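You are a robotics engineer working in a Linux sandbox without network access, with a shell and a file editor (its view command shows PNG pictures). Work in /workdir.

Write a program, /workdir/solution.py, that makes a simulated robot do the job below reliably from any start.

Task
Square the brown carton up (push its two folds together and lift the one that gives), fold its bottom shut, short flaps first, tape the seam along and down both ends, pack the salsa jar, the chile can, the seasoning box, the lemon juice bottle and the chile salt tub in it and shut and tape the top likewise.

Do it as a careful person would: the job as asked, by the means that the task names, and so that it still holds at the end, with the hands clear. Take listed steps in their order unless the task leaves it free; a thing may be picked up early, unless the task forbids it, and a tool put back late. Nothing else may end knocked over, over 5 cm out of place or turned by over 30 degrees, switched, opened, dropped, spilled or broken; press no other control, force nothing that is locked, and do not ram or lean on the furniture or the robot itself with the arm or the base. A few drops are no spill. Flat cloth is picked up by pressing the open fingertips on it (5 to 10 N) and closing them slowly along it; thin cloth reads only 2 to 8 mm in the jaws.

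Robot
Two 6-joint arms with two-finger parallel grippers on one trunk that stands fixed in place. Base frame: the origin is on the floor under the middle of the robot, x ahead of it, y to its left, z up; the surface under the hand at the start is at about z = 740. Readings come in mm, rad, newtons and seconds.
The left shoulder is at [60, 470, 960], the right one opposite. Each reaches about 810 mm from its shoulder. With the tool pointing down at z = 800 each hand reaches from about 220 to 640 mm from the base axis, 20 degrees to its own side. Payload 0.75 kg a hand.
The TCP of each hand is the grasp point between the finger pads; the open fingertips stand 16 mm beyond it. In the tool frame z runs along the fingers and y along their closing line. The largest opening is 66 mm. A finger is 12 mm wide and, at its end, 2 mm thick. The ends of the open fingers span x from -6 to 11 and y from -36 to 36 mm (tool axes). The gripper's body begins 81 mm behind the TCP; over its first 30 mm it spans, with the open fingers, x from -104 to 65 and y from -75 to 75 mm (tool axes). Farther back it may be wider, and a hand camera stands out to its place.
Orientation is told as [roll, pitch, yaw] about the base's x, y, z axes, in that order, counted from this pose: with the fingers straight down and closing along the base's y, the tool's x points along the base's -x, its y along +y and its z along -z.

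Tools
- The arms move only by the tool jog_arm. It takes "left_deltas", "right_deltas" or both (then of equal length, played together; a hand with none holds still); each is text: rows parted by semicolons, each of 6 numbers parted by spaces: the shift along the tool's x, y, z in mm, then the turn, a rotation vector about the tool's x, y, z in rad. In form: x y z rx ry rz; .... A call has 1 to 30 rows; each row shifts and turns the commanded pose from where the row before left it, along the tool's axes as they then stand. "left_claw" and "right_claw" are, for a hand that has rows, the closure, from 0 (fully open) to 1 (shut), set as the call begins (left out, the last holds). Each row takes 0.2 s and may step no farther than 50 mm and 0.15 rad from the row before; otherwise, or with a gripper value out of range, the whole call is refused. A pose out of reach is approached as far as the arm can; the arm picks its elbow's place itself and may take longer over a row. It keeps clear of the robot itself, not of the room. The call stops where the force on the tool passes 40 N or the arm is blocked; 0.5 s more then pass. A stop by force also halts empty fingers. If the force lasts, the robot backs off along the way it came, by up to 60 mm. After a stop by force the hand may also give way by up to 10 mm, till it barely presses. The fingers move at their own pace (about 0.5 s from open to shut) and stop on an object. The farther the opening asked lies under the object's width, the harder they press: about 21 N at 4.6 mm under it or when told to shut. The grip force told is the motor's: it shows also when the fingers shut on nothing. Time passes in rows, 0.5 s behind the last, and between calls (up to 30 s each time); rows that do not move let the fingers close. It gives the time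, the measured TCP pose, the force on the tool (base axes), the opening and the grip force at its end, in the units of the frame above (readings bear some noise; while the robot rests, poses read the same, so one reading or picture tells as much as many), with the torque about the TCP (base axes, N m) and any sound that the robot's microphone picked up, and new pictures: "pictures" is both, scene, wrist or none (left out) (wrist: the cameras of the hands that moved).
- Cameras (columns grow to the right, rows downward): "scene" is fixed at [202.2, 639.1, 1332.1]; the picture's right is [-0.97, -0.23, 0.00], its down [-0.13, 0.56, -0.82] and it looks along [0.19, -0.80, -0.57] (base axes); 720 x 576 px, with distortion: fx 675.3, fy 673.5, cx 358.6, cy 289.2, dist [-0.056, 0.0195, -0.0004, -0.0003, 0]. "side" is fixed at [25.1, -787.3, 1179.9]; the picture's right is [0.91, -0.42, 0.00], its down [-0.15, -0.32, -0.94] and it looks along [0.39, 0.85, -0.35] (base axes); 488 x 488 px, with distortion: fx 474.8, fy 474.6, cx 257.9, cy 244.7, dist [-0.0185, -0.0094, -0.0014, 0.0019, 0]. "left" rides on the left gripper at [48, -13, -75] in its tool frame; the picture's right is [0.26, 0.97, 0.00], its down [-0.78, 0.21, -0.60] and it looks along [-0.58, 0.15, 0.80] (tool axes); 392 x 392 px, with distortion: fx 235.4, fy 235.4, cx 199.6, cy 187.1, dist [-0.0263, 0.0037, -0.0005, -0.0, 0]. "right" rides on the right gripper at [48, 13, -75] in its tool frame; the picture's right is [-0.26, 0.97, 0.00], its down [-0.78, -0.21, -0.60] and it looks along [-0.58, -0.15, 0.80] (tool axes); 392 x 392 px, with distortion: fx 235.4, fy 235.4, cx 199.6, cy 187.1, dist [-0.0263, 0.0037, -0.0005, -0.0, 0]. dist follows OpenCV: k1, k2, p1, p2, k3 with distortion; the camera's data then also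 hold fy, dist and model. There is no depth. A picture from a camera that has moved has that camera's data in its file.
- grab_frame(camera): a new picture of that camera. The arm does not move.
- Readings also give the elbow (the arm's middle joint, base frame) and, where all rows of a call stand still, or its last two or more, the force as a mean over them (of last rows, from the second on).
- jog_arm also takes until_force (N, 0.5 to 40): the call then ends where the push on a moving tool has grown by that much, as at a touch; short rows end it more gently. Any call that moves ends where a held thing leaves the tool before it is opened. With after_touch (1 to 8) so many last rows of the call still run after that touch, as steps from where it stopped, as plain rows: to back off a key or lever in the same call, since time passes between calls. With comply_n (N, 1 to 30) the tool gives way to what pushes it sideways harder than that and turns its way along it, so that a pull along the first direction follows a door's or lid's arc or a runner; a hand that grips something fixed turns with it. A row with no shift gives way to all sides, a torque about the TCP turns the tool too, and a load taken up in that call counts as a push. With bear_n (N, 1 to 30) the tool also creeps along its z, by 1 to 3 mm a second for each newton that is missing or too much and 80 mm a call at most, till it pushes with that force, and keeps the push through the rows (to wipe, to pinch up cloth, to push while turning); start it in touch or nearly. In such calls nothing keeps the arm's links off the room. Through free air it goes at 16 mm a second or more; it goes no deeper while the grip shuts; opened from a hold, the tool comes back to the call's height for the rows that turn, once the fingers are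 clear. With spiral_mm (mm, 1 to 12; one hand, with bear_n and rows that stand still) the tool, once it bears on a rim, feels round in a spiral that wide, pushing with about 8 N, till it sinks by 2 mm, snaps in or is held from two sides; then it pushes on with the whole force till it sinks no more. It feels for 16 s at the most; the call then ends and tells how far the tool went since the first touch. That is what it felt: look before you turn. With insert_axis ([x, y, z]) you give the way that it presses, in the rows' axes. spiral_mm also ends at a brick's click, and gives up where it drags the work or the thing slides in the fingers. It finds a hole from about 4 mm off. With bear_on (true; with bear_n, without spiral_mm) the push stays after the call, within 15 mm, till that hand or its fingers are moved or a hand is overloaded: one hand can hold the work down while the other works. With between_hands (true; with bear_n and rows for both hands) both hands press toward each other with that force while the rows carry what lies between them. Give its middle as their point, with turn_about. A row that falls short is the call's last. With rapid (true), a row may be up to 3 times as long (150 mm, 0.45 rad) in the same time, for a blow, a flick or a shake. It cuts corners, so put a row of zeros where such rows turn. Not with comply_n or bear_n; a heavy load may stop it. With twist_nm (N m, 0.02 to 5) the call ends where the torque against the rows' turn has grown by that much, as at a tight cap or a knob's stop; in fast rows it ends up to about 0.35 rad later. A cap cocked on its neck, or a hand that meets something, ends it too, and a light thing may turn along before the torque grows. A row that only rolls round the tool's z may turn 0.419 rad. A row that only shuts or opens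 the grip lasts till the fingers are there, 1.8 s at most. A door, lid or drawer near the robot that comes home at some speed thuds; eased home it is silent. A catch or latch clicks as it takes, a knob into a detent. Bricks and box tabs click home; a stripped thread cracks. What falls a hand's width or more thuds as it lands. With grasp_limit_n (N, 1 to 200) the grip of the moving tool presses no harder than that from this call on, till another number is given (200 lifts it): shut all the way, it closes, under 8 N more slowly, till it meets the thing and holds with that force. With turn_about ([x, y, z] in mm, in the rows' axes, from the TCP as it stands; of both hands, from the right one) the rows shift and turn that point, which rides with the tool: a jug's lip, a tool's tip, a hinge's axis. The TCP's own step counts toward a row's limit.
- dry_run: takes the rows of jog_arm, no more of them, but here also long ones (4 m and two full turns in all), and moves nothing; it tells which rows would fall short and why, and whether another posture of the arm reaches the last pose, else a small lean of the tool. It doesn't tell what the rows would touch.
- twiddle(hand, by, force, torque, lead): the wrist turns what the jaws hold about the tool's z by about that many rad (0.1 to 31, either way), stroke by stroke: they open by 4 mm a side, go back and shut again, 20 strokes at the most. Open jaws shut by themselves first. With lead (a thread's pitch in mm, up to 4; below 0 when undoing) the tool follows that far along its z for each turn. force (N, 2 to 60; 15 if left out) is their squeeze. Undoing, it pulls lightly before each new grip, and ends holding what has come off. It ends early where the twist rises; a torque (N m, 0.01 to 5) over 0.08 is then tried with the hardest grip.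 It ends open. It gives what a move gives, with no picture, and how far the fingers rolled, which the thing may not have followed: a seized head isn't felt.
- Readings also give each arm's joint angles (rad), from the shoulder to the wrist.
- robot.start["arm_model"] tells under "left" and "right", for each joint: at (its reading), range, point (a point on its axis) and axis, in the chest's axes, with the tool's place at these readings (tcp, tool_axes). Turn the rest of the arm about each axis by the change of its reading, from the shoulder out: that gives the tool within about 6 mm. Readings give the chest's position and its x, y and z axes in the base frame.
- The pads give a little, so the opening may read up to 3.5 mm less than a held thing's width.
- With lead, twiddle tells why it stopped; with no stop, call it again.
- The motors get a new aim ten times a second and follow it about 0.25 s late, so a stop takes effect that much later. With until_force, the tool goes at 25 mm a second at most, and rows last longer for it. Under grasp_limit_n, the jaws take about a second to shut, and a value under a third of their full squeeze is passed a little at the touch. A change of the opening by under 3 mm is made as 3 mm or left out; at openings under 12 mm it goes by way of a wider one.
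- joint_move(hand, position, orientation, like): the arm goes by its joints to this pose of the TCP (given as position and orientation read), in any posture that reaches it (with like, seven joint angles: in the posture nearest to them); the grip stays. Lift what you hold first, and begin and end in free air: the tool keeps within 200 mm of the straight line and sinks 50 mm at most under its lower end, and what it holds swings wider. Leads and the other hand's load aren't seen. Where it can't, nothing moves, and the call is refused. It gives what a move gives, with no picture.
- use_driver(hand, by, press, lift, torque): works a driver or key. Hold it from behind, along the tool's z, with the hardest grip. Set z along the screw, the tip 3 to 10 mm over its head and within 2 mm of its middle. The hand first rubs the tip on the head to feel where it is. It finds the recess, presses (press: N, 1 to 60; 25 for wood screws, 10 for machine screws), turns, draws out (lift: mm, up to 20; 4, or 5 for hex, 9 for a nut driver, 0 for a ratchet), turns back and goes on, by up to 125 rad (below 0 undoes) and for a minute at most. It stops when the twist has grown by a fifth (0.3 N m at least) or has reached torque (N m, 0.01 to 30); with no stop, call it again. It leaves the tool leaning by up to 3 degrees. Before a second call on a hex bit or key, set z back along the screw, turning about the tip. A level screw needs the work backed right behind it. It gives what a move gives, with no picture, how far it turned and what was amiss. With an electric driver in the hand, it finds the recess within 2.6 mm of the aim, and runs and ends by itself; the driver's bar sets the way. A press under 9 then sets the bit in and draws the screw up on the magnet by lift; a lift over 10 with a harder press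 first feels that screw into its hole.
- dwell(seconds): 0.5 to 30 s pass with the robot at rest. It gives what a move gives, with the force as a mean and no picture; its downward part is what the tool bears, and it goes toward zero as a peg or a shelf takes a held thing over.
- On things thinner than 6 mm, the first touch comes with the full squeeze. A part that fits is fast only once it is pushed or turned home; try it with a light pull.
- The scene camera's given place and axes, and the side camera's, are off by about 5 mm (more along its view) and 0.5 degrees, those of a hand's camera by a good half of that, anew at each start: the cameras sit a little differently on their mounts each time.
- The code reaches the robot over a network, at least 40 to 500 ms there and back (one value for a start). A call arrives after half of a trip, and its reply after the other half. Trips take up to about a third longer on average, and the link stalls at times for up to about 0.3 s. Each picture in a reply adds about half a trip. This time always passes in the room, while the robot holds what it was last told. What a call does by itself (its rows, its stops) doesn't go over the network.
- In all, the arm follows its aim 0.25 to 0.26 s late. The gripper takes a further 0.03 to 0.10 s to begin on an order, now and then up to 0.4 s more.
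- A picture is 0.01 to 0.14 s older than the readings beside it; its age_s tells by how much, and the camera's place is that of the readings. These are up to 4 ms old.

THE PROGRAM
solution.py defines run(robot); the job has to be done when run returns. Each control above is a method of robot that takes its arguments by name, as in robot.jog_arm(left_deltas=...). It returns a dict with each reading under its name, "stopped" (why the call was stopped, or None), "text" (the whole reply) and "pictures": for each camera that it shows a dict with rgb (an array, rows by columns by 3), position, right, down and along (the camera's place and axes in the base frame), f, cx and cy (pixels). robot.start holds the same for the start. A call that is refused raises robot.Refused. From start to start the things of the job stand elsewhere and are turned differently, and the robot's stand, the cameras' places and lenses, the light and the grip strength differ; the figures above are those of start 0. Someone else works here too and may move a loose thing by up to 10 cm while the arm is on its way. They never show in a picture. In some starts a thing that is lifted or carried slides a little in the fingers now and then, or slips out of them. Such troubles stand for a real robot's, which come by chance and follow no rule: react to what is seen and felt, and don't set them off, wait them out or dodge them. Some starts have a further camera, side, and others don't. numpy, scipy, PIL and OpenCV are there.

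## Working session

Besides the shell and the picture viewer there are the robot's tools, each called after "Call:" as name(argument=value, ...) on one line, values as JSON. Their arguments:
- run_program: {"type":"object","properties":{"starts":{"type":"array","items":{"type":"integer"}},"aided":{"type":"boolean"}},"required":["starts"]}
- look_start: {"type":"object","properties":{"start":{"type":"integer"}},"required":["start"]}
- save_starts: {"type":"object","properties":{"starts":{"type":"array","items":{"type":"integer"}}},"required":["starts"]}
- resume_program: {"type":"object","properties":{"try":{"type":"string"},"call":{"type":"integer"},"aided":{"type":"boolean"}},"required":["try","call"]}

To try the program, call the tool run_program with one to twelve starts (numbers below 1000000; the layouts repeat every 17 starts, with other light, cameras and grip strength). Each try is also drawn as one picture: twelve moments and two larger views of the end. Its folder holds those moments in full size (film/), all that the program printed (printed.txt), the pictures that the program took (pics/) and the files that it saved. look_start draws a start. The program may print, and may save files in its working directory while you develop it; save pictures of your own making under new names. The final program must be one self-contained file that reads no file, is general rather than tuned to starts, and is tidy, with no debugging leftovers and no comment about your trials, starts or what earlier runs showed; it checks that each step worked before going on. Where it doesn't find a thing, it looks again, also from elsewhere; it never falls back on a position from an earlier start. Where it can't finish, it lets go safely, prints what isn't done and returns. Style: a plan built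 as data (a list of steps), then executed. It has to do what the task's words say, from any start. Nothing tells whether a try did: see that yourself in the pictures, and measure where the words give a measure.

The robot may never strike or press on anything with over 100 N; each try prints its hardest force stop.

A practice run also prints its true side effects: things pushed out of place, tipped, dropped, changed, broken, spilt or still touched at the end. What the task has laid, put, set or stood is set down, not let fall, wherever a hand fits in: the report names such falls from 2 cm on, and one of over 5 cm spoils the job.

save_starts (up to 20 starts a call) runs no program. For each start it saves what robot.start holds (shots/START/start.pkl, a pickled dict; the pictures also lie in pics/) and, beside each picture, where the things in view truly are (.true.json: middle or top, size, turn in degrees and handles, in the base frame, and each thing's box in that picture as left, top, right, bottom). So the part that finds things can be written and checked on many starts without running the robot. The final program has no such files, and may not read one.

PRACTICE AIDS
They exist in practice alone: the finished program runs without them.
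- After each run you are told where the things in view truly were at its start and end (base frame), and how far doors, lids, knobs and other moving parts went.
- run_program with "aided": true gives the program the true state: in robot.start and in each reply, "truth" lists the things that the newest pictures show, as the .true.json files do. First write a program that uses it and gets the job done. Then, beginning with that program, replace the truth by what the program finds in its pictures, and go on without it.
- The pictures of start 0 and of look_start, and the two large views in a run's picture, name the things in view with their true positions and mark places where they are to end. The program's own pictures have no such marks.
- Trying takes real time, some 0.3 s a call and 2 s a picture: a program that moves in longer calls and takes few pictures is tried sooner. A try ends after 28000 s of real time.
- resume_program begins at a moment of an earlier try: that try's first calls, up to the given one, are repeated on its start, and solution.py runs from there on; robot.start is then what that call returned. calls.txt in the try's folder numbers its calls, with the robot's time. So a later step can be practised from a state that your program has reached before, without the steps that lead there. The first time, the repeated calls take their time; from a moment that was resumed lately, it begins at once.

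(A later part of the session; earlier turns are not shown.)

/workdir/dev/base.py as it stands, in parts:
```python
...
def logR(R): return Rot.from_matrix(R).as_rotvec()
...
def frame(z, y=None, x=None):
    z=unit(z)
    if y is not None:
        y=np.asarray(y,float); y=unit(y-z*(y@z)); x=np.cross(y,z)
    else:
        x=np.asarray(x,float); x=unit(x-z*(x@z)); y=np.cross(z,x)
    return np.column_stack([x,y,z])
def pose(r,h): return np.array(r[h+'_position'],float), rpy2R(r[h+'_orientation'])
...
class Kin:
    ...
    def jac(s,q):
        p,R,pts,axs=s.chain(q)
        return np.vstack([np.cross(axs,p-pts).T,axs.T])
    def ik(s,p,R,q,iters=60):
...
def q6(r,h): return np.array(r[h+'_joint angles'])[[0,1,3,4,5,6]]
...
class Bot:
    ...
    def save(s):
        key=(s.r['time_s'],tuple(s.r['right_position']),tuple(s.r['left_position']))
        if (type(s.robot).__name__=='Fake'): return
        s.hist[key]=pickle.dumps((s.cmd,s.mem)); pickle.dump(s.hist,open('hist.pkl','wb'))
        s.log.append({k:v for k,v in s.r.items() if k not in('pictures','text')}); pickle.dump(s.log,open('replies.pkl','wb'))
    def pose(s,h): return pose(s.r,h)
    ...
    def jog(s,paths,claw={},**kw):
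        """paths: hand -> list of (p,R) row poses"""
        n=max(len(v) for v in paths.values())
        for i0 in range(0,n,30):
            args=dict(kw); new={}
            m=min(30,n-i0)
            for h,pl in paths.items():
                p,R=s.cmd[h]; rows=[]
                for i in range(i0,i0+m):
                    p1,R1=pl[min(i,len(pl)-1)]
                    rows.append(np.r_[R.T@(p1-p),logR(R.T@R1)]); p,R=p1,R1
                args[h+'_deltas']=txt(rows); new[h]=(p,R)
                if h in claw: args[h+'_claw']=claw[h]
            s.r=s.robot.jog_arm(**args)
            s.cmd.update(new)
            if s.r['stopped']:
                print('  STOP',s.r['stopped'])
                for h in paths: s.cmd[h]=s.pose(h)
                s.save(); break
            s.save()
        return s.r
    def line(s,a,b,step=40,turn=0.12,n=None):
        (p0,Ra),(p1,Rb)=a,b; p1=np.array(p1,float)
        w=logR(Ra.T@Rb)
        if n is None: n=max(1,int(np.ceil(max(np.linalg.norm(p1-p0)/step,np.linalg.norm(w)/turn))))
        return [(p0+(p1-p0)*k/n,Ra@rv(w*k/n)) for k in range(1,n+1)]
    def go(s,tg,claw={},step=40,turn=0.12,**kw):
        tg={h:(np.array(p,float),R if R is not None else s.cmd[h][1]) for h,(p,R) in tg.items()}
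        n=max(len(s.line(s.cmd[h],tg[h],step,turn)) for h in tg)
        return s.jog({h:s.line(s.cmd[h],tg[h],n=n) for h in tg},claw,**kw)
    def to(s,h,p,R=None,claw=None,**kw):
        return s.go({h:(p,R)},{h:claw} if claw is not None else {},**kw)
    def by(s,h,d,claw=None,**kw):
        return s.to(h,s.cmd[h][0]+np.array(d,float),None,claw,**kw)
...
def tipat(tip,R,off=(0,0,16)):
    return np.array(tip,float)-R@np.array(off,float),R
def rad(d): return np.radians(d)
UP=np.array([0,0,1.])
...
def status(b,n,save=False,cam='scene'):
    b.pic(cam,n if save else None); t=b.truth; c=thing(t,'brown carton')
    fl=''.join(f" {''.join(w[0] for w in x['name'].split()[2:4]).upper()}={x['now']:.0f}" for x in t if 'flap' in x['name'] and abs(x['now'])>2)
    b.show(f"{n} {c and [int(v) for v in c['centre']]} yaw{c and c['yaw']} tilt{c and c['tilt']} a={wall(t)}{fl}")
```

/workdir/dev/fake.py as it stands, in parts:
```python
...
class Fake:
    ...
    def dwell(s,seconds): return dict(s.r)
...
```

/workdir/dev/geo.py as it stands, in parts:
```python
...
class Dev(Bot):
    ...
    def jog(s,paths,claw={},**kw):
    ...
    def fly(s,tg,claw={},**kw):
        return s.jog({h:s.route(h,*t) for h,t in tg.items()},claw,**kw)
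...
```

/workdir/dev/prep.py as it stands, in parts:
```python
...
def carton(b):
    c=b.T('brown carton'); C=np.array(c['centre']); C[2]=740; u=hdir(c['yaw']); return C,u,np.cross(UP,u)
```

View /workdir/pics/m.png

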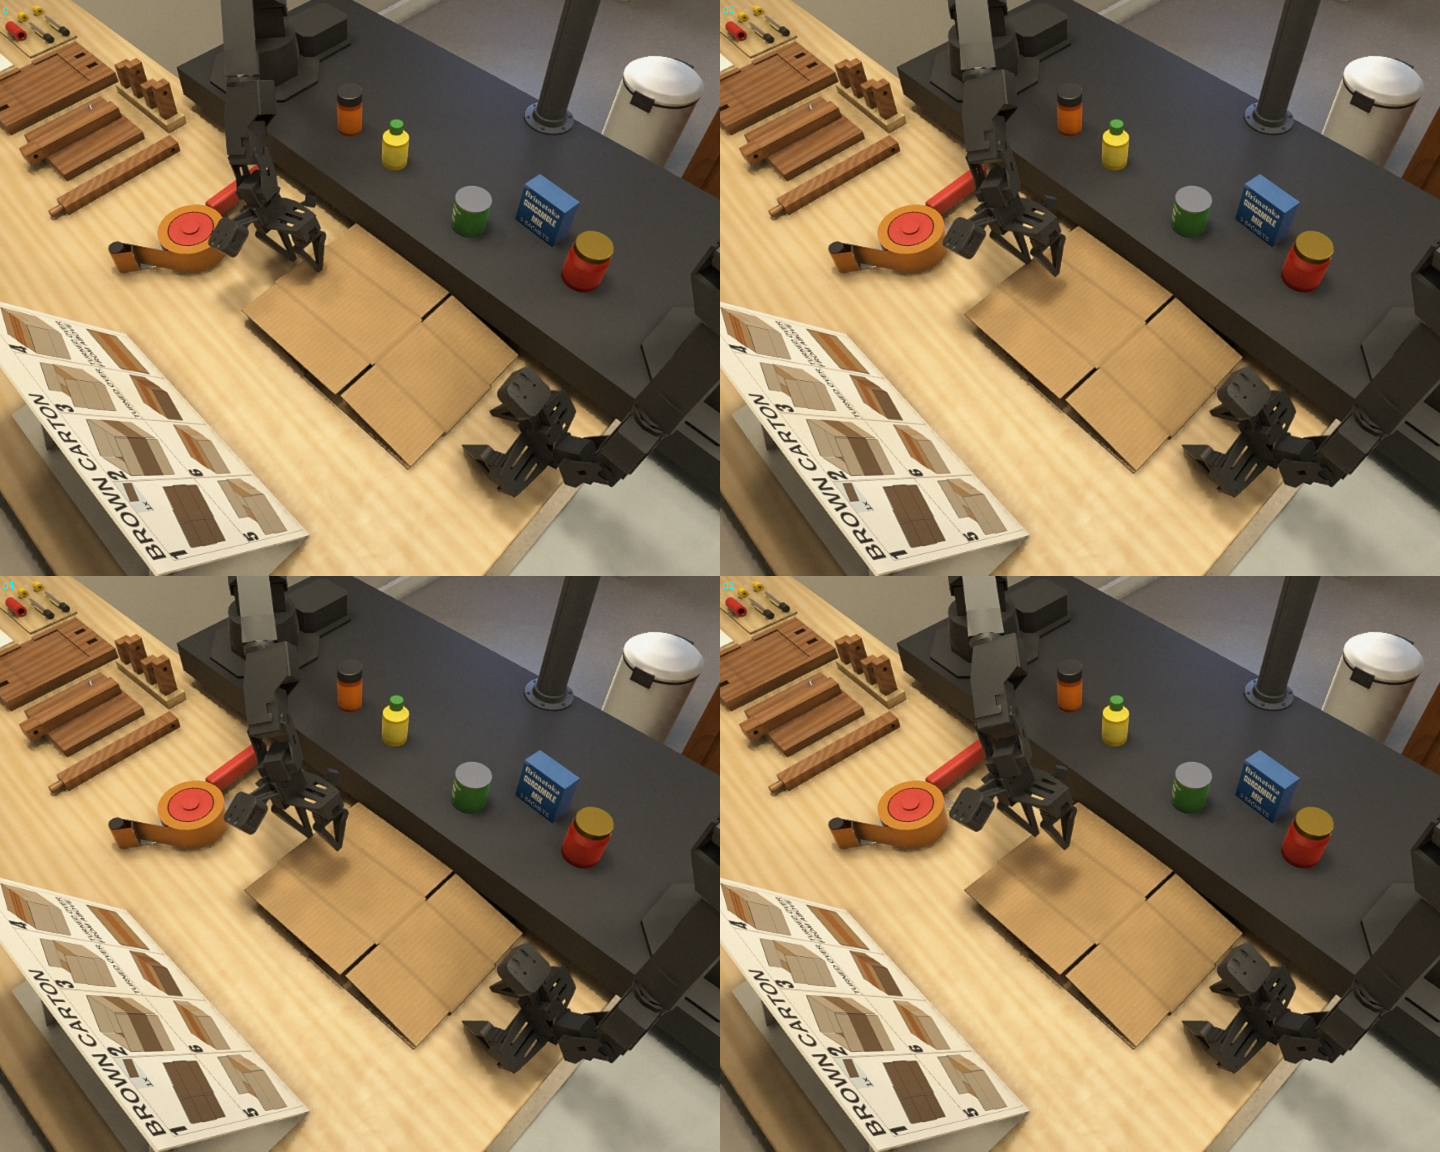

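```bash
cd /workdir; cat > /tmp/f.py <<'E'
import sys; sys.path.insert(0,'dev')
from geo import *
for d in('042_start7','042_start20'):
    K,L=pickle.load(open(f'runs/{d}/fric.pkl','rb'))
    for h in('left','right'):
        Q=np.array([q6(r,h) for c,r in L]); 
        Qm=np.array([K[h].ik(*pose(r,h),q6(r,h))[0] for c,r in L])
        Qc=np.array([K[h].ik(*c[h],q6(r,h))[0] for c,r in L])
        print(d,h,'fk err',np.abs(Qm-Q).max(0).round(4)*1000)
        E=(Qc-Qm)*1000; dq=np.diff(Qm,axis=0,prepend=Qm[:1])*1000
        small=np.arange(len(L))%5>0
        for j in range(6):
            o=f' j{j}'
            for nm,m in(('+',small&(dq[:,j]>6)),('-',small&(dq[:,j]<-6)),('0',small&(abs(dq[:,j])<2)),('big+',~small&(dq[:,j]>30)),('big-',~small&(dq[:,j]<-30))):
                o+=f' {nm}:{E[m,j].mean():6.1f}±{E[m,j].std():4.1f}({m.sum():2d})' if m.any() else f' {nm}: none'
            print(o)
E
python3 /tmp/f.py
```

```text
042_start7 left fk err [3.1 2.7 2.9 9.  3.6 8.5]
 j0 +:   3.5± 4.0(21) -:  -2.0± 3.4(17) 0:   2.9± 3.9(10) big+:   2.2± 3.7( 7) big-:  -1.6± 6.5( 6)
 j1 +:  11.3± 3.6( 8) -: -10.5± 5.4(12) 0:   0.4± 8.6(21) big+:   9.7± 2.3( 4) big-:  -0.9± 7.8( 5)
 j2 +:   3.4± 3.3(21) -: -12.5± 3.4(13) 0:  -2.2± 3.8(11) big+:   2.1± 1.5( 3) big-: -14.1± 4.4( 9)
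 j3 +:   5.2±12.1(21) -:  -1.9± 7.7(10) 0:  -1.3± 4.0(14) big+:  -1.9± 4.9( 4) big-:  -3.1± 8.5( 8)
 j4 +:   0.3± 4.6(21) -:  -3.1± 3.4(20) 0:  -0.9± 3.4( 8) big+:   4.5± 5.5( 8) big-:   0.2± 4.3( 3)
 j5 +:   5.7± 6.1(20) -:  -2.5±11.2(26) 0:  -2.1± 9.2( 6) big+:   1.3±11.2( 9) big-:   4.6± 6.4( 4)
042_start7 right fk err [ 3.   2.2  2.6 25.   4.2 24.7]
 j0 +:  15.9± 3.5(18) -:   6.4± 3.8( 8) 0:  10.1± 5.0(20) big+:  12.1± 2.9( 7) big-:   9.2± 3.8( 5)
 j1 +:   0.3±10.6(13) -: -12.6±13.3(17) 0:  -7.0±17.2(19) big+:  -7.2± 7.5( 5) big-: -15.3±12.4( 7)
 j2 +:  28.9± 9.9(25) -:  20.3±10.8(10) 0:  23.5± 6.7(18) big+:  33.7± 4.0( 7) big-:  19.0± 7.4( 5)
 j3 +:   7.6±257.5( 7) -:  51.4±335.4(18) 0:  -8.4±18.1(21) big+:  42.0±135.1( 9) big-:-123.0±85.3( 4)
 j4 +: -39.0±19.6(19) -: -36.1±21.9(21) 0: -43.4±16.9( 8) big+: -45.9± 8.4( 6) big-: -28.4±24.4( 6)
 j5 +: -40.2±295.3(24) -:  -9.8±207.9(11) 0:  -4.6±26.0(11) big+:  49.7±96.9( 7) big-: -60.9±164.4( 6)
042_start20 left fk err [4.  3.7 2.9 7.4 2.8 4.8]
 j0 +:   3.5± 3.9(21) -:  -0.8± 2.9(15) 0:   1.9± 4.3( 9) big+:   2.3± 4.7( 7) big-:  -0.3± 2.8( 6)
 j1 +:   8.8± 3.6(10) -:  -7.1± 5.1(11) 0:  -0.5± 8.0(22) big+:   9.0± 3.5( 4) big-:  -2.2± 7.8( 5)
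 j2 +:   2.8± 2.8(23) -: -12.1± 5.1(13) 0:  -3.5± 6.4(15) big+:   4.6± 0.7( 3) big-: -14.5± 4.8( 9)
 j3 +:   2.9± 9.4(23) -:  -5.3± 8.8(12) 0:   1.1± 7.2(15) big+:  -2.9± 3.3( 4) big-:  -7.2± 5.7( 8)
 j4 +:  -0.1± 5.8(22) -:  -2.7± 5.5(20) 0:  -0.8± 2.2( 2) big+:   5.8± 4.2( 7) big-:  -4.0± 5.1( 3)
 j5 +:   9.7± 7.8(17) -:  -2.0± 9.8(25) 0:   1.3± 3.5( 4) big+:   7.7± 5.6( 9) big-:   4.9± 4.6( 4)
042_start20 right fk err [ 2.   2.1  2.7 20.8  3.6 20.3]
 j0 +:  16.6± 3.3(19) -:   7.6± 5.1( 9) 0:  11.2± 5.0(18) big+:  16.8± 2.6( 7) big-:   9.8± 2.4( 5)
 j1 +:   1.6±11.0(12) -: -11.1±12.0(15) 0:  -9.6±19.1(20) big+:  -4.6± 9.5( 5) big-: -13.9±12.5( 7)
 j2 +:  29.2±12.1(24) -:  14.5± 9.7( 8) 0:  24.5± 7.6(16) big+:  31.7± 5.6( 7) big-:  19.0± 8.6( 5)
 j3 +: -87.5±107.8( 7) -:  -9.5±242.1(16) 0: -10.0± 6.2(21) big+:  40.5±123.3( 8) big-:-129.2±88.4( 4)
 j4 +: -37.6±21.5(19) -: -35.2±25.5(23) 0: -45.0±20.4( 6) big+: -46.2± 8.4( 6) big-: -27.3±27.2( 6)
 j5 +: -24.1±246.5(22) -:   6.3±154.4(13) 0:   3.1± 5.9(10) big+:  55.2±103.8( 7) big-: -44.9±143.2( 6)
```

```bash
cd /workdir; cat > /tmp/f.py <<'E'
import sys; sys.path.insert(0,'dev')
from geo import *
K,L=pickle.load(open(f'runs/042_start7/fric.pkl','rb'))
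for h in('left','right'):
    for i,(c,r) in enumerate(L[:32]):
        p,R=pose(r,h); print(h[0],i,p.round(0),(c[h][0]-p).round(1),(logR(c[h][1]@R.T)*1000).round(0),q6(r,h),np.array(r[h+'_wrist_force']).round(0), r['text'][:100] if i%5==0 and h=='right' else '')
E
python3 /tmp/f.py | cut -c1-200 | awk 'NR<=12 || NR>32'
```

```text
l 0 [334. 251. 977.] [-1.1  1.8 -3. ] [4. 8. 7.] [ 0.46 -0.3   2.71  2.43  0.62 -2.52] [ 1. -2.  6.] 
l 1 [332. 252. 975.] [-2.3  0.3 -2.2] [7. 4. 2.] [ 0.46 -0.29  2.72  2.45  0.62 -2.53] [ 5. -1.  0.] 
l 2 [332. 249. 972.] [-1.8  0.7 -4.4] [ 7. 11.  0.] [ 0.48 -0.27  2.72  2.5   0.64 -2.58] [2. 1. 6.] 
l 3 [328. 250. 968.] [-1.9 -0.1 -5. ] [8. 9. 1.] [ 0.48 -0.27  2.74  2.52  0.65 -2.6 ] [1. 1. 7.] 
l 4 [327. 246. 962.] [ 0.5 -0.8 -2.4] [ 4.  3. -2.] [ 0.51 -0.25  2.74  2.58  0.66 -2.64] [-4.  5.  2.] 
l 5 [ 350.  224. 1022.] [ 4.9  2.  -0.2] [ 4.  2. -3.] [ 0.34 -0.26  2.44  1.68  0.74 -2.14] [-7.  1. -2.] 
l 6 [ 331.  224. 1025.] [-0.8 -0.4 -1. ] [ 4.  1. -3.] [ 0.37 -0.33  2.49  1.68  0.72 -2.11] [10. -2. -2.] 
l 7 [ 320.  235. 1042.] [-1.   1.8  0.6] [ 3. -1. -1.] [ 0.34 -0.42  2.49  1.56  0.74 -1.98] [ 6. -4. -3.] 
l 8 [ 320.  232. 1043.] [1.5 0.1 3.8] [ 3. -8. -2.] [ 0.35 -0.42  2.49  1.56  0.73 -1.96] [-1.  2. -4.] 
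l 9 [ 320.  231. 1045.] [ 2.2 -0.5  3. ] [ 3. -8. -2.] [ 0.36 -0.42  2.48  1.55  0.73 -1.94] [-0.  2. -4.] 
l 10 [403. 182. 988.] [ 2.3 -0.8 -0.8] [ 2.  4. -1.] [ 0.7   0.31  1.4  -0.    1.43 -0.29] [-8.  6. -2.] 
l 11 [410. 204. 976.] [0.2 1.1 5.7] [-10. -13.  -0.] [ 0.65  0.3   1.45 -0.    1.4  -0.34] [ 12. -10.   2.] 
r 0 [ 397. -170. 1010.] [-1.2 -1.2  5.2] [  2. -10.   5.] [ 0.72  0.3   1.33  0.01  1.48 -0.18] [12. 10.  1.] time_s: 3.3
left_position: [333.5, 250.8, 977.4]
left_orientation: [-0.421, -1.218, -0.422]
left_wri
r 1 [ 395. -172. 1008.] [-1.7 -0.   5.3] [  5. -15.   7.] [ 0.72  0.3   1.34  0.01  1.48 -0.18] [11. 10.  3.] 
r 2 [ 394. -173. 1004.] [-0.8 -0.9  4.2] [  5. -15.   2.] [ 0.72  0.29  1.36  0.01  1.46 -0.18] [11. 10.  2.] 
r 3 [ 392. -175.  999.] [-3.1  0.9  4.1] [  6. -14.   4.] [ 0.72  0.29  1.39  0.01  1.44 -0.18] [12. 11.  2.] 
r 4 [ 391. -177.  995.] [ 0.1 -1.3  5.1] [  6. -14.   4.] [ 0.72  0.28  1.42  0.01  1.43 -0.19] [11. 12.  2.] 
r 5 [ 326. -121. 1023.] [-4.4  2.   1. ] [ 28. -31.   9.] [ 0.85 -0.18  2.27  1.68  0.14 -2.22] [ 7.  6. -0.] time_s: 10.6
left_position: [349.8, 224.5, 1021.5]
left_orientation: [0.148, -1.201, -1.307]
left_wr
r 6 [ 301. -123. 1026.] [-4.2  1.3  0.2] [ 26. -31.  10.] [ 0.93 -0.25  2.32  1.66  0.08 -2.17] [ 7.  7. -1.] 
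r 7 [ 290. -114. 1038.] [-3.1  4.7  7. ] [ 34. -51.  13.] [ 0.98 -0.27  2.28  0.47  0.07 -0.94] [-1.  3. -4.] 
r 8 [ 288. -116. 1043.] [0.  1.9 6.5] [ 36. -41.   9.] [ 0.98 -0.28  2.28  0.4   0.09 -0.88] [ 0.  3. -7.] 
r 9 [ 291. -118. 1045.] [-0.9  2.9  5.8] [ 38. -40.  11.] [ 0.97 -0.29  2.28  0.46  0.1  -0.95] [-2.  3. -6.] 
r 10 [ 396. -156.  980.] [1.4 4.1 1.9] [ 13. -35.   8.] [ 0.61  0.01  2.06  0.82  0.46 -0.14] [-8. -4. -2.] time_s: 19.4
left_position: [403.0, 181.6, 988.2]
left_orientation: [0.006, -0.012, -0.99]
left_wris
r 11 [ 401. -135.  972.] [1.4 6.3 3.3] [ 17. -39.   7.] [ 0.65  0.07  2.    0.79  0.43 -0.08] [-6. -6.  0.] 
r 12 [ 404. -133.  978.] [2.2 5.5 2. ] [ 17. -35.   7.] [ 0.65  0.07  1.98  0.76  0.44 -0.05] [-9. -6. -2.] 
r 13 [ 404. -133.  978.] [1.3 2.7 1.5] [ 17. -35.   7.] [ 0.65  0.07  1.98  0.76  0.45 -0.05] [-5. -1.  0.] 
r 14 [ 409. -132.  971.] [ 1.6  3.7 -1.4] [ 14. -33.   5.] [ 0.64  0.09  1.98  0.81  0.43 -0.12] [-2. -1.  3.] 
r 15 [ 369. -142.  999.] [-1.   4.9  0.7] [ 11. -35.  22.] [0.81 0.34 1.31 0.02 1.52 0.08] [-9. -9. -4.] time_s: 26.7
left_position: [396.8, 120.6, 1032.5]
left_orientation: [-0.07, -0.18, -0.564]
left_wri
r 16 [ 368. -141.  999.] [-2.8  3.7  0.5] [ 16. -37.  17.] [0.81 0.35 1.3  0.01 1.52 0.08] [4. 3. 2.] 
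r 17 [ 369. -146. 1002.] [-0.3  1.6  6.3] [ 25. -47.  16.] [0.8  0.35 1.29 0.01 1.55 0.07] [-4. -4. -4.] 
r 18 [ 369. -136. 1030.] [-2.6  4.5  0.1] [ 16. -37.  14.] [0.82 0.36 1.18 0.01 1.63 0.09] [ -9. -10.  -6.] 
r 19 [ 367. -139. 1030.] [-4.6 -0.5  8.8] [ 26. -46.  14.] [0.82 0.36 1.18 0.01 1.65 0.09] [11. 13.  3.] 
r 20 [ 308. -175. 1026.] [-3.2  1.6  0.9] [ 30. -37.   7.] [ 0.83 -0.23  2.03  0.11  0.79  0.49] [7. 7. 3.] time_s: 34.3
left_position: [281.7, 120.6, 982.1]
left_orientation: [-0.81, -0.656, 0.243]
left_wris
r 21 [ 302. -183. 1030.] [-2.8 -0.  -0.5] [ 23. -36.   9.] [ 0.83 -0.27  2.06  0.12  0.8   0.49] [ 6.  8. -0.] 
r 22 [ 299. -188. 1032.] [-3.1  0.7 -0.8] [ 23. -37.   9.] [ 0.82 -0.29  2.07  0.12  0.81  0.49] [6. 8. 1.] 
r 23 [ 297. -190. 1031.] [-3.6  1.  -0.7] [ 24. -39.   9.] [ 0.82 -0.3   2.08  0.12  0.81  0.49] [6. 7. 2.] 
r 24 [ 277. -178. 1022.] [-3.7  1.8 -0.9] [ 23. -37.  11.] [ 0.91 -0.3   2.11  0.05  0.78  0.61] [6. 6. 2.] 
r 25 [ 276. -131. 1018.] [-3.5  1.  -7.2] [ 11. -27.  19.] [ 1.15 -0.28  2.33 -1.21  0.32  1.94] [1. 2. 4.] time_s: 42.0
left_position: [346.5, 249.2, 1027.3]
left_orientation: [-0.017, -0.66, -1.049]
left_wr
r 26 [ 276. -130. 1013.] [-1.8  1.2 -8. ] [  8. -26.  13.] [ 1.14 -0.27  2.34 -1.27  0.3   2.  ] [-1.  1.  4.] 
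r 27 [ 275. -133. 1007.] [-3.1  0.4 -5.7] [ 15. -29.  15.] [ 1.15 -0.27  2.36 -1.3   0.3   2.03] [2. 6. 2.] 
r 28 [ 272. -127. 1000.] [-2.4  3.5 -5.6] [ 12. -33.  16.] [ 1.16 -0.24  2.36 -1.4   0.31  2.15] [ 0. -5.  0.] 
r 29 [ 267. -125.  999.] [-2.4  1.8 -2.2] [ 19. -33.  12.] [ 1.19 -0.24  2.36 -1.38  0.33  2.13] [ 3.  4. -3.] 
r 30 [ 383. -168. 1026.] [-1.3  3.9 -1.8] [ 13. -33.  13.] [ 0.78 -0.    1.76 -0.07  0.93  0.19] [-4. -5. -2.] time_s: 56.2
left_position: [335.6, 157.1, 1004.2]
left_orientation: [1.18, -0.543, -2.506]
left_wri
r 31 [ 387. -186. 1031.] [-3.1  0.   4. ] [ 19. -38.  11.] [ 0.73 -0.03  1.78 -0.05  0.94  0.13] [8. 8. 1.] 
```

```bash
cd /workdir; cat > /tmp/f.py <<'E'
import sys; sys.path.insert(0,'dev')
from geo import *
for d in('042_start7','042_start20'):
    K,L=pickle.load(open(f'runs/{d}/fric.pkl','rb'))
    for h in('left','right'):
        Q=np.array([q6(r,h) for c,r in L]); 
        Qm=np.array([K[h].ik(*pose(r,h),q6(r,h))[0] for c,r in L])
        Qc=np.array([K[h].ik(*c[h],q6(r,h))[0] for c,r in L])
        T=np.array([K[h].jac(q).T@np.r_[np.array(r[h+'_wrist_force'])/1000,r[h+'_ft_torque']] for q,(c,r) in zip(Q,L)])
        E=(Qc-Qm); dq=np.diff(Q,axis=0,prepend=Q[:1])*1000
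        small=np.arange(len(L))%5>0
        print(d,h)
        for j in range(6):
            o=f' j{j}'
            for nm,m in(('+',small&(dq[:,j]>6)),('-',small&(dq[:,j]<-6)),('0',small&(abs(dq[:,j])<2)),('big+',~small&(dq[:,j]>30)),('big-',~small&(dq[:,j]<-30))):
                o+=f' {nm}:{T[m,j].mean():6.2f}±{T[m,j].std():4.2f}' if m.any() else f' {nm}: none'
            if h=='left':
                a=np.polyfit(T[:,j],E[:,j]*1000,1); o+=f'  E={a[0]:.1f}*T+{a[1]:.1f} res {np.std(E[:,j]*1000-np.polyval(a,T[:,j])):.1f}'
            print(o)
E
python3 /tmp/f.py
```

```text
042_start7 left
 j0 +: -0.33±0.48 -: -0.10±0.45 0: -0.20±0.51 big+: -0.17±0.34 big-:  0.43±0.86  E=-3.2*T+0.7 res 4.3
 j1 +: -0.46±1.03 -:  0.81±0.99 0:  0.20±1.12 big+:  0.19±0.73 big-:  0.89±0.73  E=-3.9*T+1.1 res 8.3
 j2 +: -2.57±0.77 -:  2.40±0.78 0: -0.85±1.47 big+: -2.08±0.45 big-:  2.25±0.77  E=-2.9*T+-4.9 res 4.1
 j3 +:  0.18±0.22 -: -0.16±0.24 0:  0.06±0.26 big+: -0.01±0.29 big-: -0.15±0.26  E=9.2*T+0.3 res 9.1
 j4 +:  0.36±0.87 -: -0.69±1.07 0: -0.92±0.93 big+:  0.63±1.11 big-:  0.54±1.00  E=1.0*T+-0.7 res 4.8
 j5 +:  0.04±0.05 -: -0.07±0.05 0: -0.04±0.05 big+:  0.00±0.07 big-: -0.02±0.10  E=23.1*T+1.3 res 9.7
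042_start7 right
 j0 +: -0.22±0.45 -:  0.50±0.48 0:  0.21±0.30 big+: -0.02±0.46 big-:  0.35±0.51
 j1 +: -0.34±1.09 -:  0.67±0.91 0: -0.03±0.87 big+:  0.66±0.31 big-:  0.16±0.32
 j2 +: -2.63±0.76 -:  2.45±1.45 0: -0.25±1.72 big+: -2.57±0.44 big-:  3.05±0.53
 j3 +: -0.12±0.14 -: -0.07±0.16 0:  0.01±0.11 big+: -0.05±0.12 big-: -0.10±0.16
 j4 +: -0.26±1.61 -: -0.75±1.24 0: -0.19±1.16 big+:  1.08±1.27 big-: -1.02±0.76
 j5 +:  0.05±0.06 -: -0.05±0.05 0: -0.02±0.04 big+:  0.01±0.10 big-: -0.01±0.06
042_start20 left
 j0 +: -0.34±0.48 -: -0.09±0.46 0: -0.03±0.34 big+: -0.02±0.28 big-:  0.47±0.70  E=-2.9*T+1.5 res 4.0
 j1 +: -0.71±1.12 -:  0.35±0.58 0:  0.45±1.25 big+:  0.25±1.00 big-:  1.06±0.77  E=-3.7*T+1.1 res 7.8
 j2 +: -2.73±0.69 -:  2.81±0.72 0: -0.77±1.27 big+: -2.14±0.59 big-:  2.39±0.89  E=-2.8*T+-4.7 res 4.5
 j3 +:  0.20±0.21 -: -0.19±0.36 0:  0.09±0.19 big+:  0.05±0.27 big-: -0.16±0.29  E=8.0*T+-1.3 res 8.4
 j4 +:  0.17±1.13 -: -0.71±1.07 0: -1.17±0.79 big+:  0.68±1.19 big-:  0.63±1.02  E=0.9*T+-1.1 res 6.0
 j5 +:  0.03±0.06 -: -0.05±0.05 0: -0.01±0.05 big+:  0.01±0.06 big-:  0.00±0.06  E=19.6*T+3.1 res 9.7
042_start20 right
 j0 +: -0.16±0.48 -:  0.42±0.41 0:  0.03±0.32 big+:  0.03±0.32 big-:  0.09±0.33
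 j1 +: -0.26±1.12 -:  0.32±0.79 0: -0.04±0.96 big+:  0.69±0.44 big-:  0.34±0.37
 j2 +: -3.00±0.85 -:  3.11±0.78 0: -0.18±1.65 big+: -2.44±0.81 big-:  3.26±0.71
 j3 +: -0.17±0.15 -: -0.05±0.16 0:  0.01±0.12 big+: -0.09±0.13 big-: -0.15±0.13
 j4 +: -0.24±1.52 -: -0.81±1.49 0: -0.39±1.18 big+:  1.15±1.31 big-: -1.09±0.78
 j5 +:  0.05±0.06 -: -0.06±0.05 0:  0.01±0.05 big+:  0.02±0.08 big-: -0.02±0.06
```

```bash
cd /workdir
python3 - <<'E'
import re
s=open('dev/base.py').read()
s=s.replace("""                s.save(); break""","""                s.save()
                if 'until_force' not in kw and not s.mem.get('lax'): raise SystemError('stop')
                break""")
open('dev/base.py','w').write(s)
E
cat > solution.py <<'E'
import sys; sys.path.insert(0,'/workdir/dev')
from prep import *
def run(robot):
    b=Dev(robot)
    st=lambda n,s=False: status(b,n,s)
    st('s'); C,u,v=carton(b)
    oR=(0,-34,16)
    def RR(lean): return frame(-u*np.sin(rad(lean))-UP*np.cos(rad(lean)),x=-v)
    CR=C+105*u
    def tip(): p,R=b.pose('right'); d=p+R@oR-CR; print('   tip',np.array([d@u,d@v,d[2]]).round(1))
    def arc(a,r=120): return tipat(CR+4*UP+r*(u*np.cos(rad(a))+UP*np.sin(rad(a))),RR(25),oR)
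    LF=C-105*u
    RL=frame(u*np.sin(rad(42))-UP*np.cos(rad(42)),x=-u)
    b.by('left',(0,0,90)); b.by('right',30*u)
    b.fly({'left':tipat(LF-18*u+100*UP,RL),'right':tipat(CR+165*u+40*UP,RR(25),oR)},{'left':0})
    b.go({'left':tipat(LF-18*u-4*UP,RL),'right':tipat(CR+160*u+10*UP,RR(25),oR)},step=15)
    CR=CR-12*u
    b.to('right',*tipat(CR+128*u+12*UP,RR(25),oR),step=5); st('c',True); tip()
    for k,a in enumerate([20,32,45,60,75,90,105]):
        b.to('right',*arc(a),step=8); st(f'd{k}',True); tip()
    b.by('left',-60*u+30*UP,step=15); b.by('left',-60*u+160*UP); st('e',True)
    for k,(a,r) in enumerate([(120,112),(135,104),(150,96),(165,90),(182,88),(150,85),(120,82),(95,82)]):
        b.to('right',*arc(a,r),step=8); st(f'f{k}',True); tip()
    b.by('right',50*u+20*UP,step=10); st('g',True)
E
python3 dev/fake.py 040 166.4 | grep -E "IK|COLL"
```

```text
(no output)
```

Call:
resume_program(try="040_start7", call=107, aided=true)

```text
start 7: the program crashed; ended at 209 s after 31 calls; force stops 1, the hardest at 40 N; side effects: kit carton right is still touched; kit carton back is still touched; kit salsa is still touched; kit chiles is still touched; kit mix is still touched; kit juice is still touched; picture: runs/043_start7/film.png
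truly, at the start (base frame, mm): brown carton middle [315.0, 75.0, 742.0], turned -90.0 degrees; salsa jar middle [417.0, 287.0, 778.0], turned 28.0 degrees; brown carton inside top [268.0, 75.0, 813.0], turned -90.0 degrees; chile can middle [499.0, 32.0, 770.0], turned 83.0 degrees; seasoning box middle [526.0, 219.0, 779.0], turned 67.0 degrees; lemon juice bottle middle [474.0, -83.0, 782.0], turned -48.0 degrees; chile salt tub middle [490.0, -160.0, 781.0], turned -90.0 degrees; brown carton back wall middle [315.0, -65.0, 751.0], turned to 178.0 degrees (shut 90.0, open 0.0); brown carton back top flap middle [404.0, -65.0, 751.0], turned to 0.0 degrees (shut 90.0, open 0.0); brown carton back bottom flap middle [226.0, -65.0, 751.0], turned to 0.0 degrees (shut 90.0, open 0.0); red tape gun middle [356.0, -283.0, 769.0], turned 5.0 degrees; brown carton front top flap middle [404.0, 75.0, 742.0], turned to 0.0 degrees (shut 90.0, open 0.0); brown carton left wall middle [315.0, 110.0, 748.0], turned to 2.0 degrees (shut 90.0, open 0.0); brown carton left top flap middle [400.0, 110.0, 748.0], turned to 0.0 degrees (shut 90.0, open 0.0); brown carton front bottom flap middle [226.0, 75.0, 742.0], turned to 0.0 degrees (shut 90.0, open 0.0); brown carton left bottom flap middle [230.0, 110.0, 748.0], turned to 0.0 degrees (shut 90.0, open 0.0)
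truly, at the end (base frame, mm): brown carton middle [316.0, 166.0, 742.0], turned -86.0 degrees; salsa jar middle [61.0, 243.0, 871.0], turned -35.0 degrees; brown carton inside top [269.0, 163.0, 813.0], turned -86.0 degrees; chile can middle [97.0, 63.0, 863.0], turned 43.0 degrees; seasoning box middle [22.0, 145.0, 872.0], turned 85.0 degrees; lemon juice bottle middle [75.0, -116.0, 875.0], turned -1.0 degrees; chile salt tub middle [67.0, -231.0, 874.0], turned -34.0 degrees; brown carton right wall middle [320.0, 110.0, 794.0], turned to 135.0 degrees (shut 90.0, open 0.0); brown carton right bottom flap middle [235.0, 104.0, 794.0], turned to -0.5 degrees (shut 90.0, open 0.0); brown carton back wall middle [309.0, 265.0, 844.0], turned to 45.0 degrees (shut 90.0, open 0.0); brown carton right top flap middle [405.0, 115.0, 794.0], turned to 0.1 degrees (shut 90.0, open 0.0); brown carton front bottom flap middle [227.0, 160.0, 742.0], turned to 1.0 degrees (shut 90.0, open 0.0); brown carton back bottom flap middle [221.0, 259.0, 844.0], turned to 0.8 degrees (shut 90.0, open 0.0); brown carton front top flap middle [405.0, 172.0, 742.0], turned to 0.0 degrees (shut 90.0, open 0.0); brown carton back top flap middle [398.0, 271.0, 844.0], turned to 0.4 degrees (shut 90.0, open 0.0); brown carton left wall middle [305.0, 322.0, 792.0], turned to 135.0 degrees (shut 90.0, open 0.0)
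truly, parts that move: brown carton back wall turns from 90 (shut) to 0 (open) degrees: 178 at the start, 45 to 178 on the way, 45 at the end; brown carton back top flap turns from 90 (shut) to 0 (open) degrees: 0 at the start, 0 to 0.4 on the way, 0.4 at the end; brown carton back bottom flap turns from 90 (shut) to 0 (open) degrees: 0 at the start, 0 to 0.8 on the way, 0.8 at the end; brown carton front top flap turns from 90 (shut) to 0 (open) degrees: 0 at the start, -0.2 to 0 on the way, 0 at the end; brown carton left wall turns from 90 (shut) to 0 (open) degrees: 2 at the start, 2 to 135 on the way, 135 at the end; brown carton left top flap turns from 90 (shut) to 0 (open) degrees: 0 at the start, 0 to 0 on the way, 0 at the end; brown carton front bottom flap turns from 90 (shut) to 0 (open) degrees: 0 at the start, 0 to 1 on the way, 1 at the end; brown carton left bottom flap turns from 90 (shut) to 0 (open) degrees: 0 at the start, -1.2 to 0 on the way, -1.2 at the end
ip [ 37.6   8.  122. ]
d5 [305, 149, 742] yaw-86.0 tilt0 a=85.1 t=192.2 | l p=[300. 271. 754.] d=[-3.  1. -6.] F=[-4.  5. 13.] g=65.7 | r p=[308.  65. 898.] d=[-8.  5. -5.] F=[ -6. -15.   3.] g=65.9
   tip [  4.6   8.4 128.6]
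d6 [305, 148, 742] yaw-85.0 tilt0 a=102.1 t=194.7 | l p=[300. 271. 754.] d=[-3.  1. -6.] F=[-5.  5. 13.] g=65.5 | r p=[306.  99. 896.] d=[-6.  2. -7.] F=[ -7. -15.   2.] g=65.9
   tip [-29.2   6.2 126.5]
e [305, 148, 742] yaw-85.0 tilt0 a=102.4 t=199.1 | l p=[293. 388. 932.] d=[1. 4. 5.] F=[ 1. -1. -6.] g=65.7 | r p=[306. 100. 895.] d=[-6.  1. -7.] F=[ -5. -13.   3.] g=65.9
f0 [305, 149, 742] yaw-86.0 tilt0 a=117.1 t=201.5 | l p=[294. 389. 934.] d=[1. 4. 4.] F=[ 2. -0. -7.] g=65.7 | r p=[302. 128. 883.] d=[ -3.  -2. -13.] F=[ -6. -13.   5.] g=65.9
   tip [-58.6   3.4 113.6]
f1 [307, 141, 742] yaw-86.0 tilt0 a=135.0 t=203.8 | l p=[294. 389. 934.] d=[1. 4. 4.] F=[ 4.  0. -6.] g=65.7 | r p=[301. 146. 858.] d=[ -2.  -2. -11.] F=[ -9. -20.   6.] g=65.7
   tip [-76.1   2.5  88.6]
f2 [313, 157, 742] yaw-86.0 tilt0 a=135.0 t=206.4 | l p=[294. 389. 934.] d=[0. 4. 4.] F=[ 3. -0. -5.] g=65.7 | r p=[307. 160. 858.] d=[ -8.  -7. -38.] F=[ -8. -21.  22.] g=65.7
   tip [-91.9   8.7  88.4]
  STOP stopped in row 4 (right hand): the force on the tool passed its limit at 40 N (the readings are from after the stop); the commanded pose is now the measured one
Traceback (most recent call last):
  File "solution.py", line 23, in run
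    b.to('right',*arc(a,r),step=8); st(f'f{k}',True); tip()
    ~~~~^^^^^^^^^^^^^^^^^^^^^^^^^^
  File "/workdir/dev/base.py", line 115, in to
    return s.go({h:(p,R)},{h:claw} if claw is not None else {},**kw)
           ~~~~^^^^^^^^^^^^^^^^^^^^^^^^^^^^^^^^^^^^^^^^^^^^^^^^^^^^^
  File "/workdir/dev/base.py", line 113, in go
    return s.jog({h:s.line(s.cmd[h],tg[h],n=n) for h in tg},claw,**kw)
           ~~~~~^^^^^^^^^^^^^^^^^^^^^^^^^^^^^^^^^^^^^^^^^^^^^^^^^^^^^^
  File "/workdir/dev/geo.py", line 69, in jog
    return super().jog(paths,claw,**kw)
           ~~~~~~~~~~~^^^^^^^^^^^^^^^^^
  File "/workdir/dev/base.py", line 101, in jog
    if 'until_force' not in kw and not s.mem.get('lax'): raise SystemError('stop')
                                                         ^^^^^^^^^^^^^^^^^^^^^^^^^
SystemError: stop
```

```bash
cd /workdir
grep -n "203.8\|192.2\|199.1" runs/043_start7/calls.txt; head -12 runs/043_start7/printed.txt | cut -c1-200
cat > solution.py <<'E'
import sys; sys.path.insert(0,'/workdir/dev')
from prep import *
def run(robot):
    b=Dev(robot)
    st=lambda n,s=False: status(b,n,s)
    st('s'); C,u,v=carton(b)
    oR=(0,-34,16)
    R=b.cmd['right'][1]
    CR=C+105*u
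    def arc(a,r=120): return tipat(CR+4*UP+r*(u*np.cos(rad(a))+UP*np.sin(rad(a))),R,oR)
    for k in range(3):
        for a in(120,100,80,60): b.to('right',*arc(a,112),step=10)
        st('back')
        for a in(80,100,120,135): b.to('right',*arc(a,110),step=10)
        st('over'); robot.dwell(seconds=30);
        if k==1: robot.dwell(seconds=30); robot.dwell(seconds=30)
    for a in(120,100,80,55): b.to('right',*arc(a,112),step=10)
    st('back',True)
E
```

```text
125:125 192.2 s jog_arm
130:130 199.1 s jog_arm
134:134 203.8 s jog_arm
s [299, 139, 742] yaw-89.0 tilt0 a=11.1 t=166.8 | l p=[444. 123. 784.] d=[ 1.  2. -2.] F=[-16.  11.   3.] g=0.0 | r p=[337. -79. 807.] d=[-1. -4. -6.] F=[1. 1. 3.] g=65.7
c [298, 147, 742] yaw-89.0 tilt0 a=11.2 t=177.5 | l p=[296. 270. 754.] d=[ 1.  3. -6.] F=[-9.  8. 18.] g=64.8 | r p=[303. -60. 782.] d=[-1.  2. -1.] F=[-5. -8.  3.] g=65.8
   tip [129.6   0.7  12.9]
d0 [299, 152, 743] yaw-89.0 tilt1 a=16.5 t=180.1 | l p=[296. 270. 754.] d=[ 1.  3. -6.] F=[-9.  8. 20.] g=64.8 | r p=[304. -51. 800.] d=[-1.  8. 14.] F=[ 1. -1. -8.] g=65.9
   tip [121.4   0.8  32. ]
d1 [300, 152, 743] yaw-88.0 tilt1 a=25.7 t=182.6 | l p=[296. 270. 754.] d=[ 1.  3. -6.] F=[-9.  7. 19.] g=64.8 | r p=[307. -41. 822.] d=[-5. 10. 14.] F=[ 1. -4. -8.] g=65.9
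   tip [112.2   4.   54. ]
d2 [302, 152, 744] yaw-87.0 tilt1 a=34.6 t=184.9 | l p=[296. 270. 754.] d=[ 1.  3. -6.] F=[-9.  7. 19.] g=64.8 | r p=[311. -28. 843.] d=[-9. 13. 15.] F=[ 2. -6. -6.] g=65.9
   tip [98.8  8.6 74.9]
d3 [303, 151, 744] yaw-87.0 tilt1 a=52.7 t=187.3 | l p=[296. 270. 754.] d=[ 1.  3. -6.] F=[-9.  7. 19.] g=64.8 | r p=[310.   3. 876.] d=[-8.  7.  1.] F=[ -6. -13.   1.] g=65.9
   tip [ 67.2   8.3 107.3]
d4 [304, 150, 743] yaw-86.0 tilt1 a=68.4 t=189.7 | l p=[297. 270. 754.] d=[-1.  3. -6.] F=[-6.  5. 15.] g=65.5 | r p=[309.  33. 891.] d=[-8.  6. -2.] F=[ -6. -15.   1.] g=65.9
```

Call:
resume_program(try="043_start7", call=134, aided=true)

```text
start 7: the program ran to its end; ended at 410 s after 41 calls; force stops 0; side effects: kit carton back is still touched; kit salsa is still touched; kit chiles is still touched; kit mix is still touched; kit juice is still touched; kit salt is still touched; picture: runs/044_start7/film.png
truly, at the start (base frame, mm): brown carton middle [315.0, 75.0, 742.0], turned -90.0 degrees; salsa jar middle [417.0, 287.0, 778.0], turned 28.0 degrees; brown carton inside top [268.0, 75.0, 813.0], turned -90.0 degrees; chile can middle [499.0, 32.0, 770.0], turned 83.0 degrees; seasoning box middle [526.0, 219.0, 779.0], turned 67.0 degrees; lemon juice bottle middle [474.0, -83.0, 782.0], turned -48.0 degrees; chile salt tub middle [490.0, -160.0, 781.0], turned -90.0 degrees; brown carton back wall middle [315.0, -65.0, 751.0], turned to 178.0 degrees (shut 90.0, open 0.0); brown carton back top flap middle [404.0, -65.0, 751.0], turned to 0.0 degrees (shut 90.0, open 0.0); brown carton back bottom flap middle [226.0, -65.0, 751.0], turned to 0.0 degrees (shut 90.0, open 0.0); red tape gun middle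 [356.0, -283.0, 769.0], turned 5.0 degrees; brown carton front top flap middle [404.0, 75.0, 742.0], turned to 0.0 degrees (shut 90.0, open 0.0); brown carton left wall middle [315.0, 110.0, 748.0], turned to 2.0 degrees (shut 90.0, open 0.0); brown carton left top flap middle [400.0, 110.0, 748.0], turned to 0.0 degrees (shut 90.0, open 0.0); brown carton front bottom flap middle [226.0, 75.0, 742.0], turned to 0.0 degrees (shut 90.0, open 0.0); brown carton left bottom flap middle [230.0, 110.0, 748.0], turned to 0.0 degrees (shut 90.0, open 0.0)
truly, at the end (base frame, mm): brown carton middle [301.0, 98.0, 742.0], turned -88.0 degrees; salsa jar middle [60.0, 243.0, 871.0], turned -35.0 degrees; chile can middle [97.0, 63.0, 863.0], turned 43.0 degrees; seasoning box middle [22.0, 145.0, 872.0], turned 85.0 degrees; lemon juice bottle middle [75.0, -116.0, 875.0], turned -1.0 degrees; chile salt tub middle [67.0, -231.0, 874.0], turned -34.0 degrees; brown carton right wall middle [303.0, -1.0, 813.0], turned to 96.3 degrees (shut 90.0, open 0.0); brown carton right top flap middle [388.0, 1.0, 813.0], turned to 0.1 degrees (shut 90.0, open 0.0); brown carton back wall middle [300.0, 113.0, 885.0], turned to 83.7 degrees (shut 90.0, open 0.0); brown carton right bottom flap middle [218.0, -4.0, 813.0], turned to -0.4 degrees (shut 90.0, open 0.0); brown carton back top flap middle [389.0, 115.0, 884.0], turned to 0.4 degrees (shut 90.0, open 0.0); brown carton back bottom flap middle [211.0, 111.0, 884.0], turned to 0.7 degrees (shut 90.0, open 0.0); brown carton front top flap middle [389.0, 100.0, 742.0], turned to 0.0 degrees (shut 90.0, open 0.0); brown carton front bottom flap middle [212.0, 95.0, 742.0], turned to 0.9 degrees (shut 90.0, open 0.0); brown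 carton left wall middle [298.0, 212.0, 813.0], turned to 96.3 degrees (shut 90.0, open 0.0); brown carton left top flap middle [382.0, 214.0, 813.0], turned to 0.0 degrees (shut 90.0, open 0.0)
truly, parts that move: brown carton back wall turns from 90 (shut) to 0 (open) degrees: 178 at the start, 45 to 178 on the way, 83.7 at the end; brown carton back top flap turns from 90 (shut) to 0 (open) degrees: 0 at the start, 0 to 0.4 on the way, 0.4 at the end; brown carton back bottom flap turns from 90 (shut) to 0 (open) degrees: 0 at the start, 0 to 0.8 on the way, 0.7 at the end; brown carton front top flap turns from 90 (shut) to 0 (open) degrees: 0 at the start, -0.2 to 0 on the way, 0 at the end; brown carton left wall turns from 90 (shut) to 0 (open) degrees: 2 at the start, 2 to 135 on the way, 96.3 at the end; brown carton left top flap turns from 90 (shut) to 0 (open) degrees: 0 at the start, 0 to 0 on the way, 0 at the end; brown carton front bottom flap turns from 90 (shut) to 0 (open) degrees: 0 at the start, 0 to 1 on the way, 0.9 at the end; brown carton left bottom flap turns from 90 (shut) to 0 (open) degrees: 0 at the start, -1.2 to 1.4 on the way, 1.4 at the end
s [307, 141, 742] yaw-86.0 tilt0 a=135.0 t=203.8 | l p=[294. 389. 934.] d=[1. 4. 4.] F=[ 4. -1. -6.] g=65.7 | r p=[301. 146. 858.] d=[ -2.  -2. -11.] F=[ -8. -19.   6.] g=65.7
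back [312, 104, 742] yaw-86.0 tilt0 a=95.9 t=211.5 | l p=[294. 389. 935.] d=[0. 3. 3.] F=[ 4. -1. -5.] g=65.7 | r p=[316.  19. 895.] d=[  2. -15. -25.] F=[ 3.  9. 18.] g=65.9
over [316, 129, 742] yaw-86.0 tilt0 a=135.0 t=218.7 | l p=[295. 390. 935.] d=[-0.  3.  3.] F=[ 3. -0. -4.] g=65.7 | r p=[314. 138. 861.] d=[ -6.   0. -10.] F=[ -8. -19.   6.] g=65.8
back [312, 18, 742] yaw-86.0 tilt0 a=128.7 t=256.7 | l p=[295. 390. 936.] d=[-1.  3.  2.] F=[ 0. -1. -1.] g=65.7 | r p=[315.   7. 867.] d=[ 3. -2.  3.] F=[ 6. 12.  0.] g=65.9
over [311, 129, 742] yaw-87.0 tilt0 a=135.0 t=263.8 | l p=[295. 390. 936.] d=[-1.  3.  2.] F=[ 2. -0. -1.] g=65.7 | r p=[314. 136. 860.] d=[-5.  1. -9.] F=[ -9. -19.   7.] g=65.7
back [304, 104, 742] yaw-87.0 tilt0 a=96.4 t=363.8 | l p=[296. 390. 936.] d=[-1.  3.  1.] F=[ 0. -0. -0.] g=65.7 | r p=[314.  20. 895.] d=[  4. -16. -25.] F=[ 2.  9. 17.] g=65.9
over [307, 126, 742] yaw-87.0 tilt0 a=135.0 t=371.3 | l p=[296. 390. 936.] d=[-1.  3.  1.] F=[0. 0. 0.] g=65.7 | r p=[313. 134. 860.] d=[-5.  3. -9.] F=[ -9. -20.   7.] g=65.8
back [301, 98, 742] yaw-89.0 tilt0 a=96.3 t=409.5 | l p=[296. 390. 936.] d=[-1.  3.  1.] F=[ 0. -0. -0.] g=65.7 | r p=[314.  13. 894.] d=[  5. -16. -30.] F=[ 3.  8. 22.] g=65.9
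```

```bash
cd /workdir; tail -1 runs/044_start7/calls.txt
cat > solution.py <<'E'
import sys; sys.path.insert(0,'/workdir/dev')
from prep import *
def run(robot):
    b=Dev(robot)
    st=lambda n,s=False: status(b,n,s)
    st('s'); C,u,v=carton(b)
    H=C-105*u+49*v+72*UP-7*u
    def at(a,r=50,out=3):
        d=v*np.cos(rad(a))+u*np.sin(rad(a)); n=-u*np.cos(rad(a))+v*np.sin(rad(a))
        t=rad(min(max(a-50,0),45)); z=(u*np.cos(t)-v*np.sin(t))*np.cos(rad(25))-UP*np.sin(rad(25))
        return tipat(H+r*d+out*n,frame(z,x=-UP))
    p,R=at(0,out=30)
    b.fly({'left':(p+60*UP,R)},{'left':1}); b.to('left',p,R)
    def cyc(top,tag):
        b.jog({'left':sum([b.line(at(a),at(a+5),n=1) for a in range(0,top,5)],b.line(b.cmd['left'],at(0),step=10))}); st(tag+'in',True)
        b.jog({'left':sum([b.line(at(a),at(a-5),n=1) for a in range(top,0,-5)],[])}); st(tag+'out',True)
    cyc(45,'a'); cyc(90,'b'); cyc(110,'c')
    b.by('left',-40*u)
    b.by('right',(0,-10,60),step=10); b.by('right',(0,-60,20)); st('free',True)
E
python3 dev/fake.py 044 409.5 | grep -E "IK|COLL"
```

```text
175 409.9 s grab_frame
```

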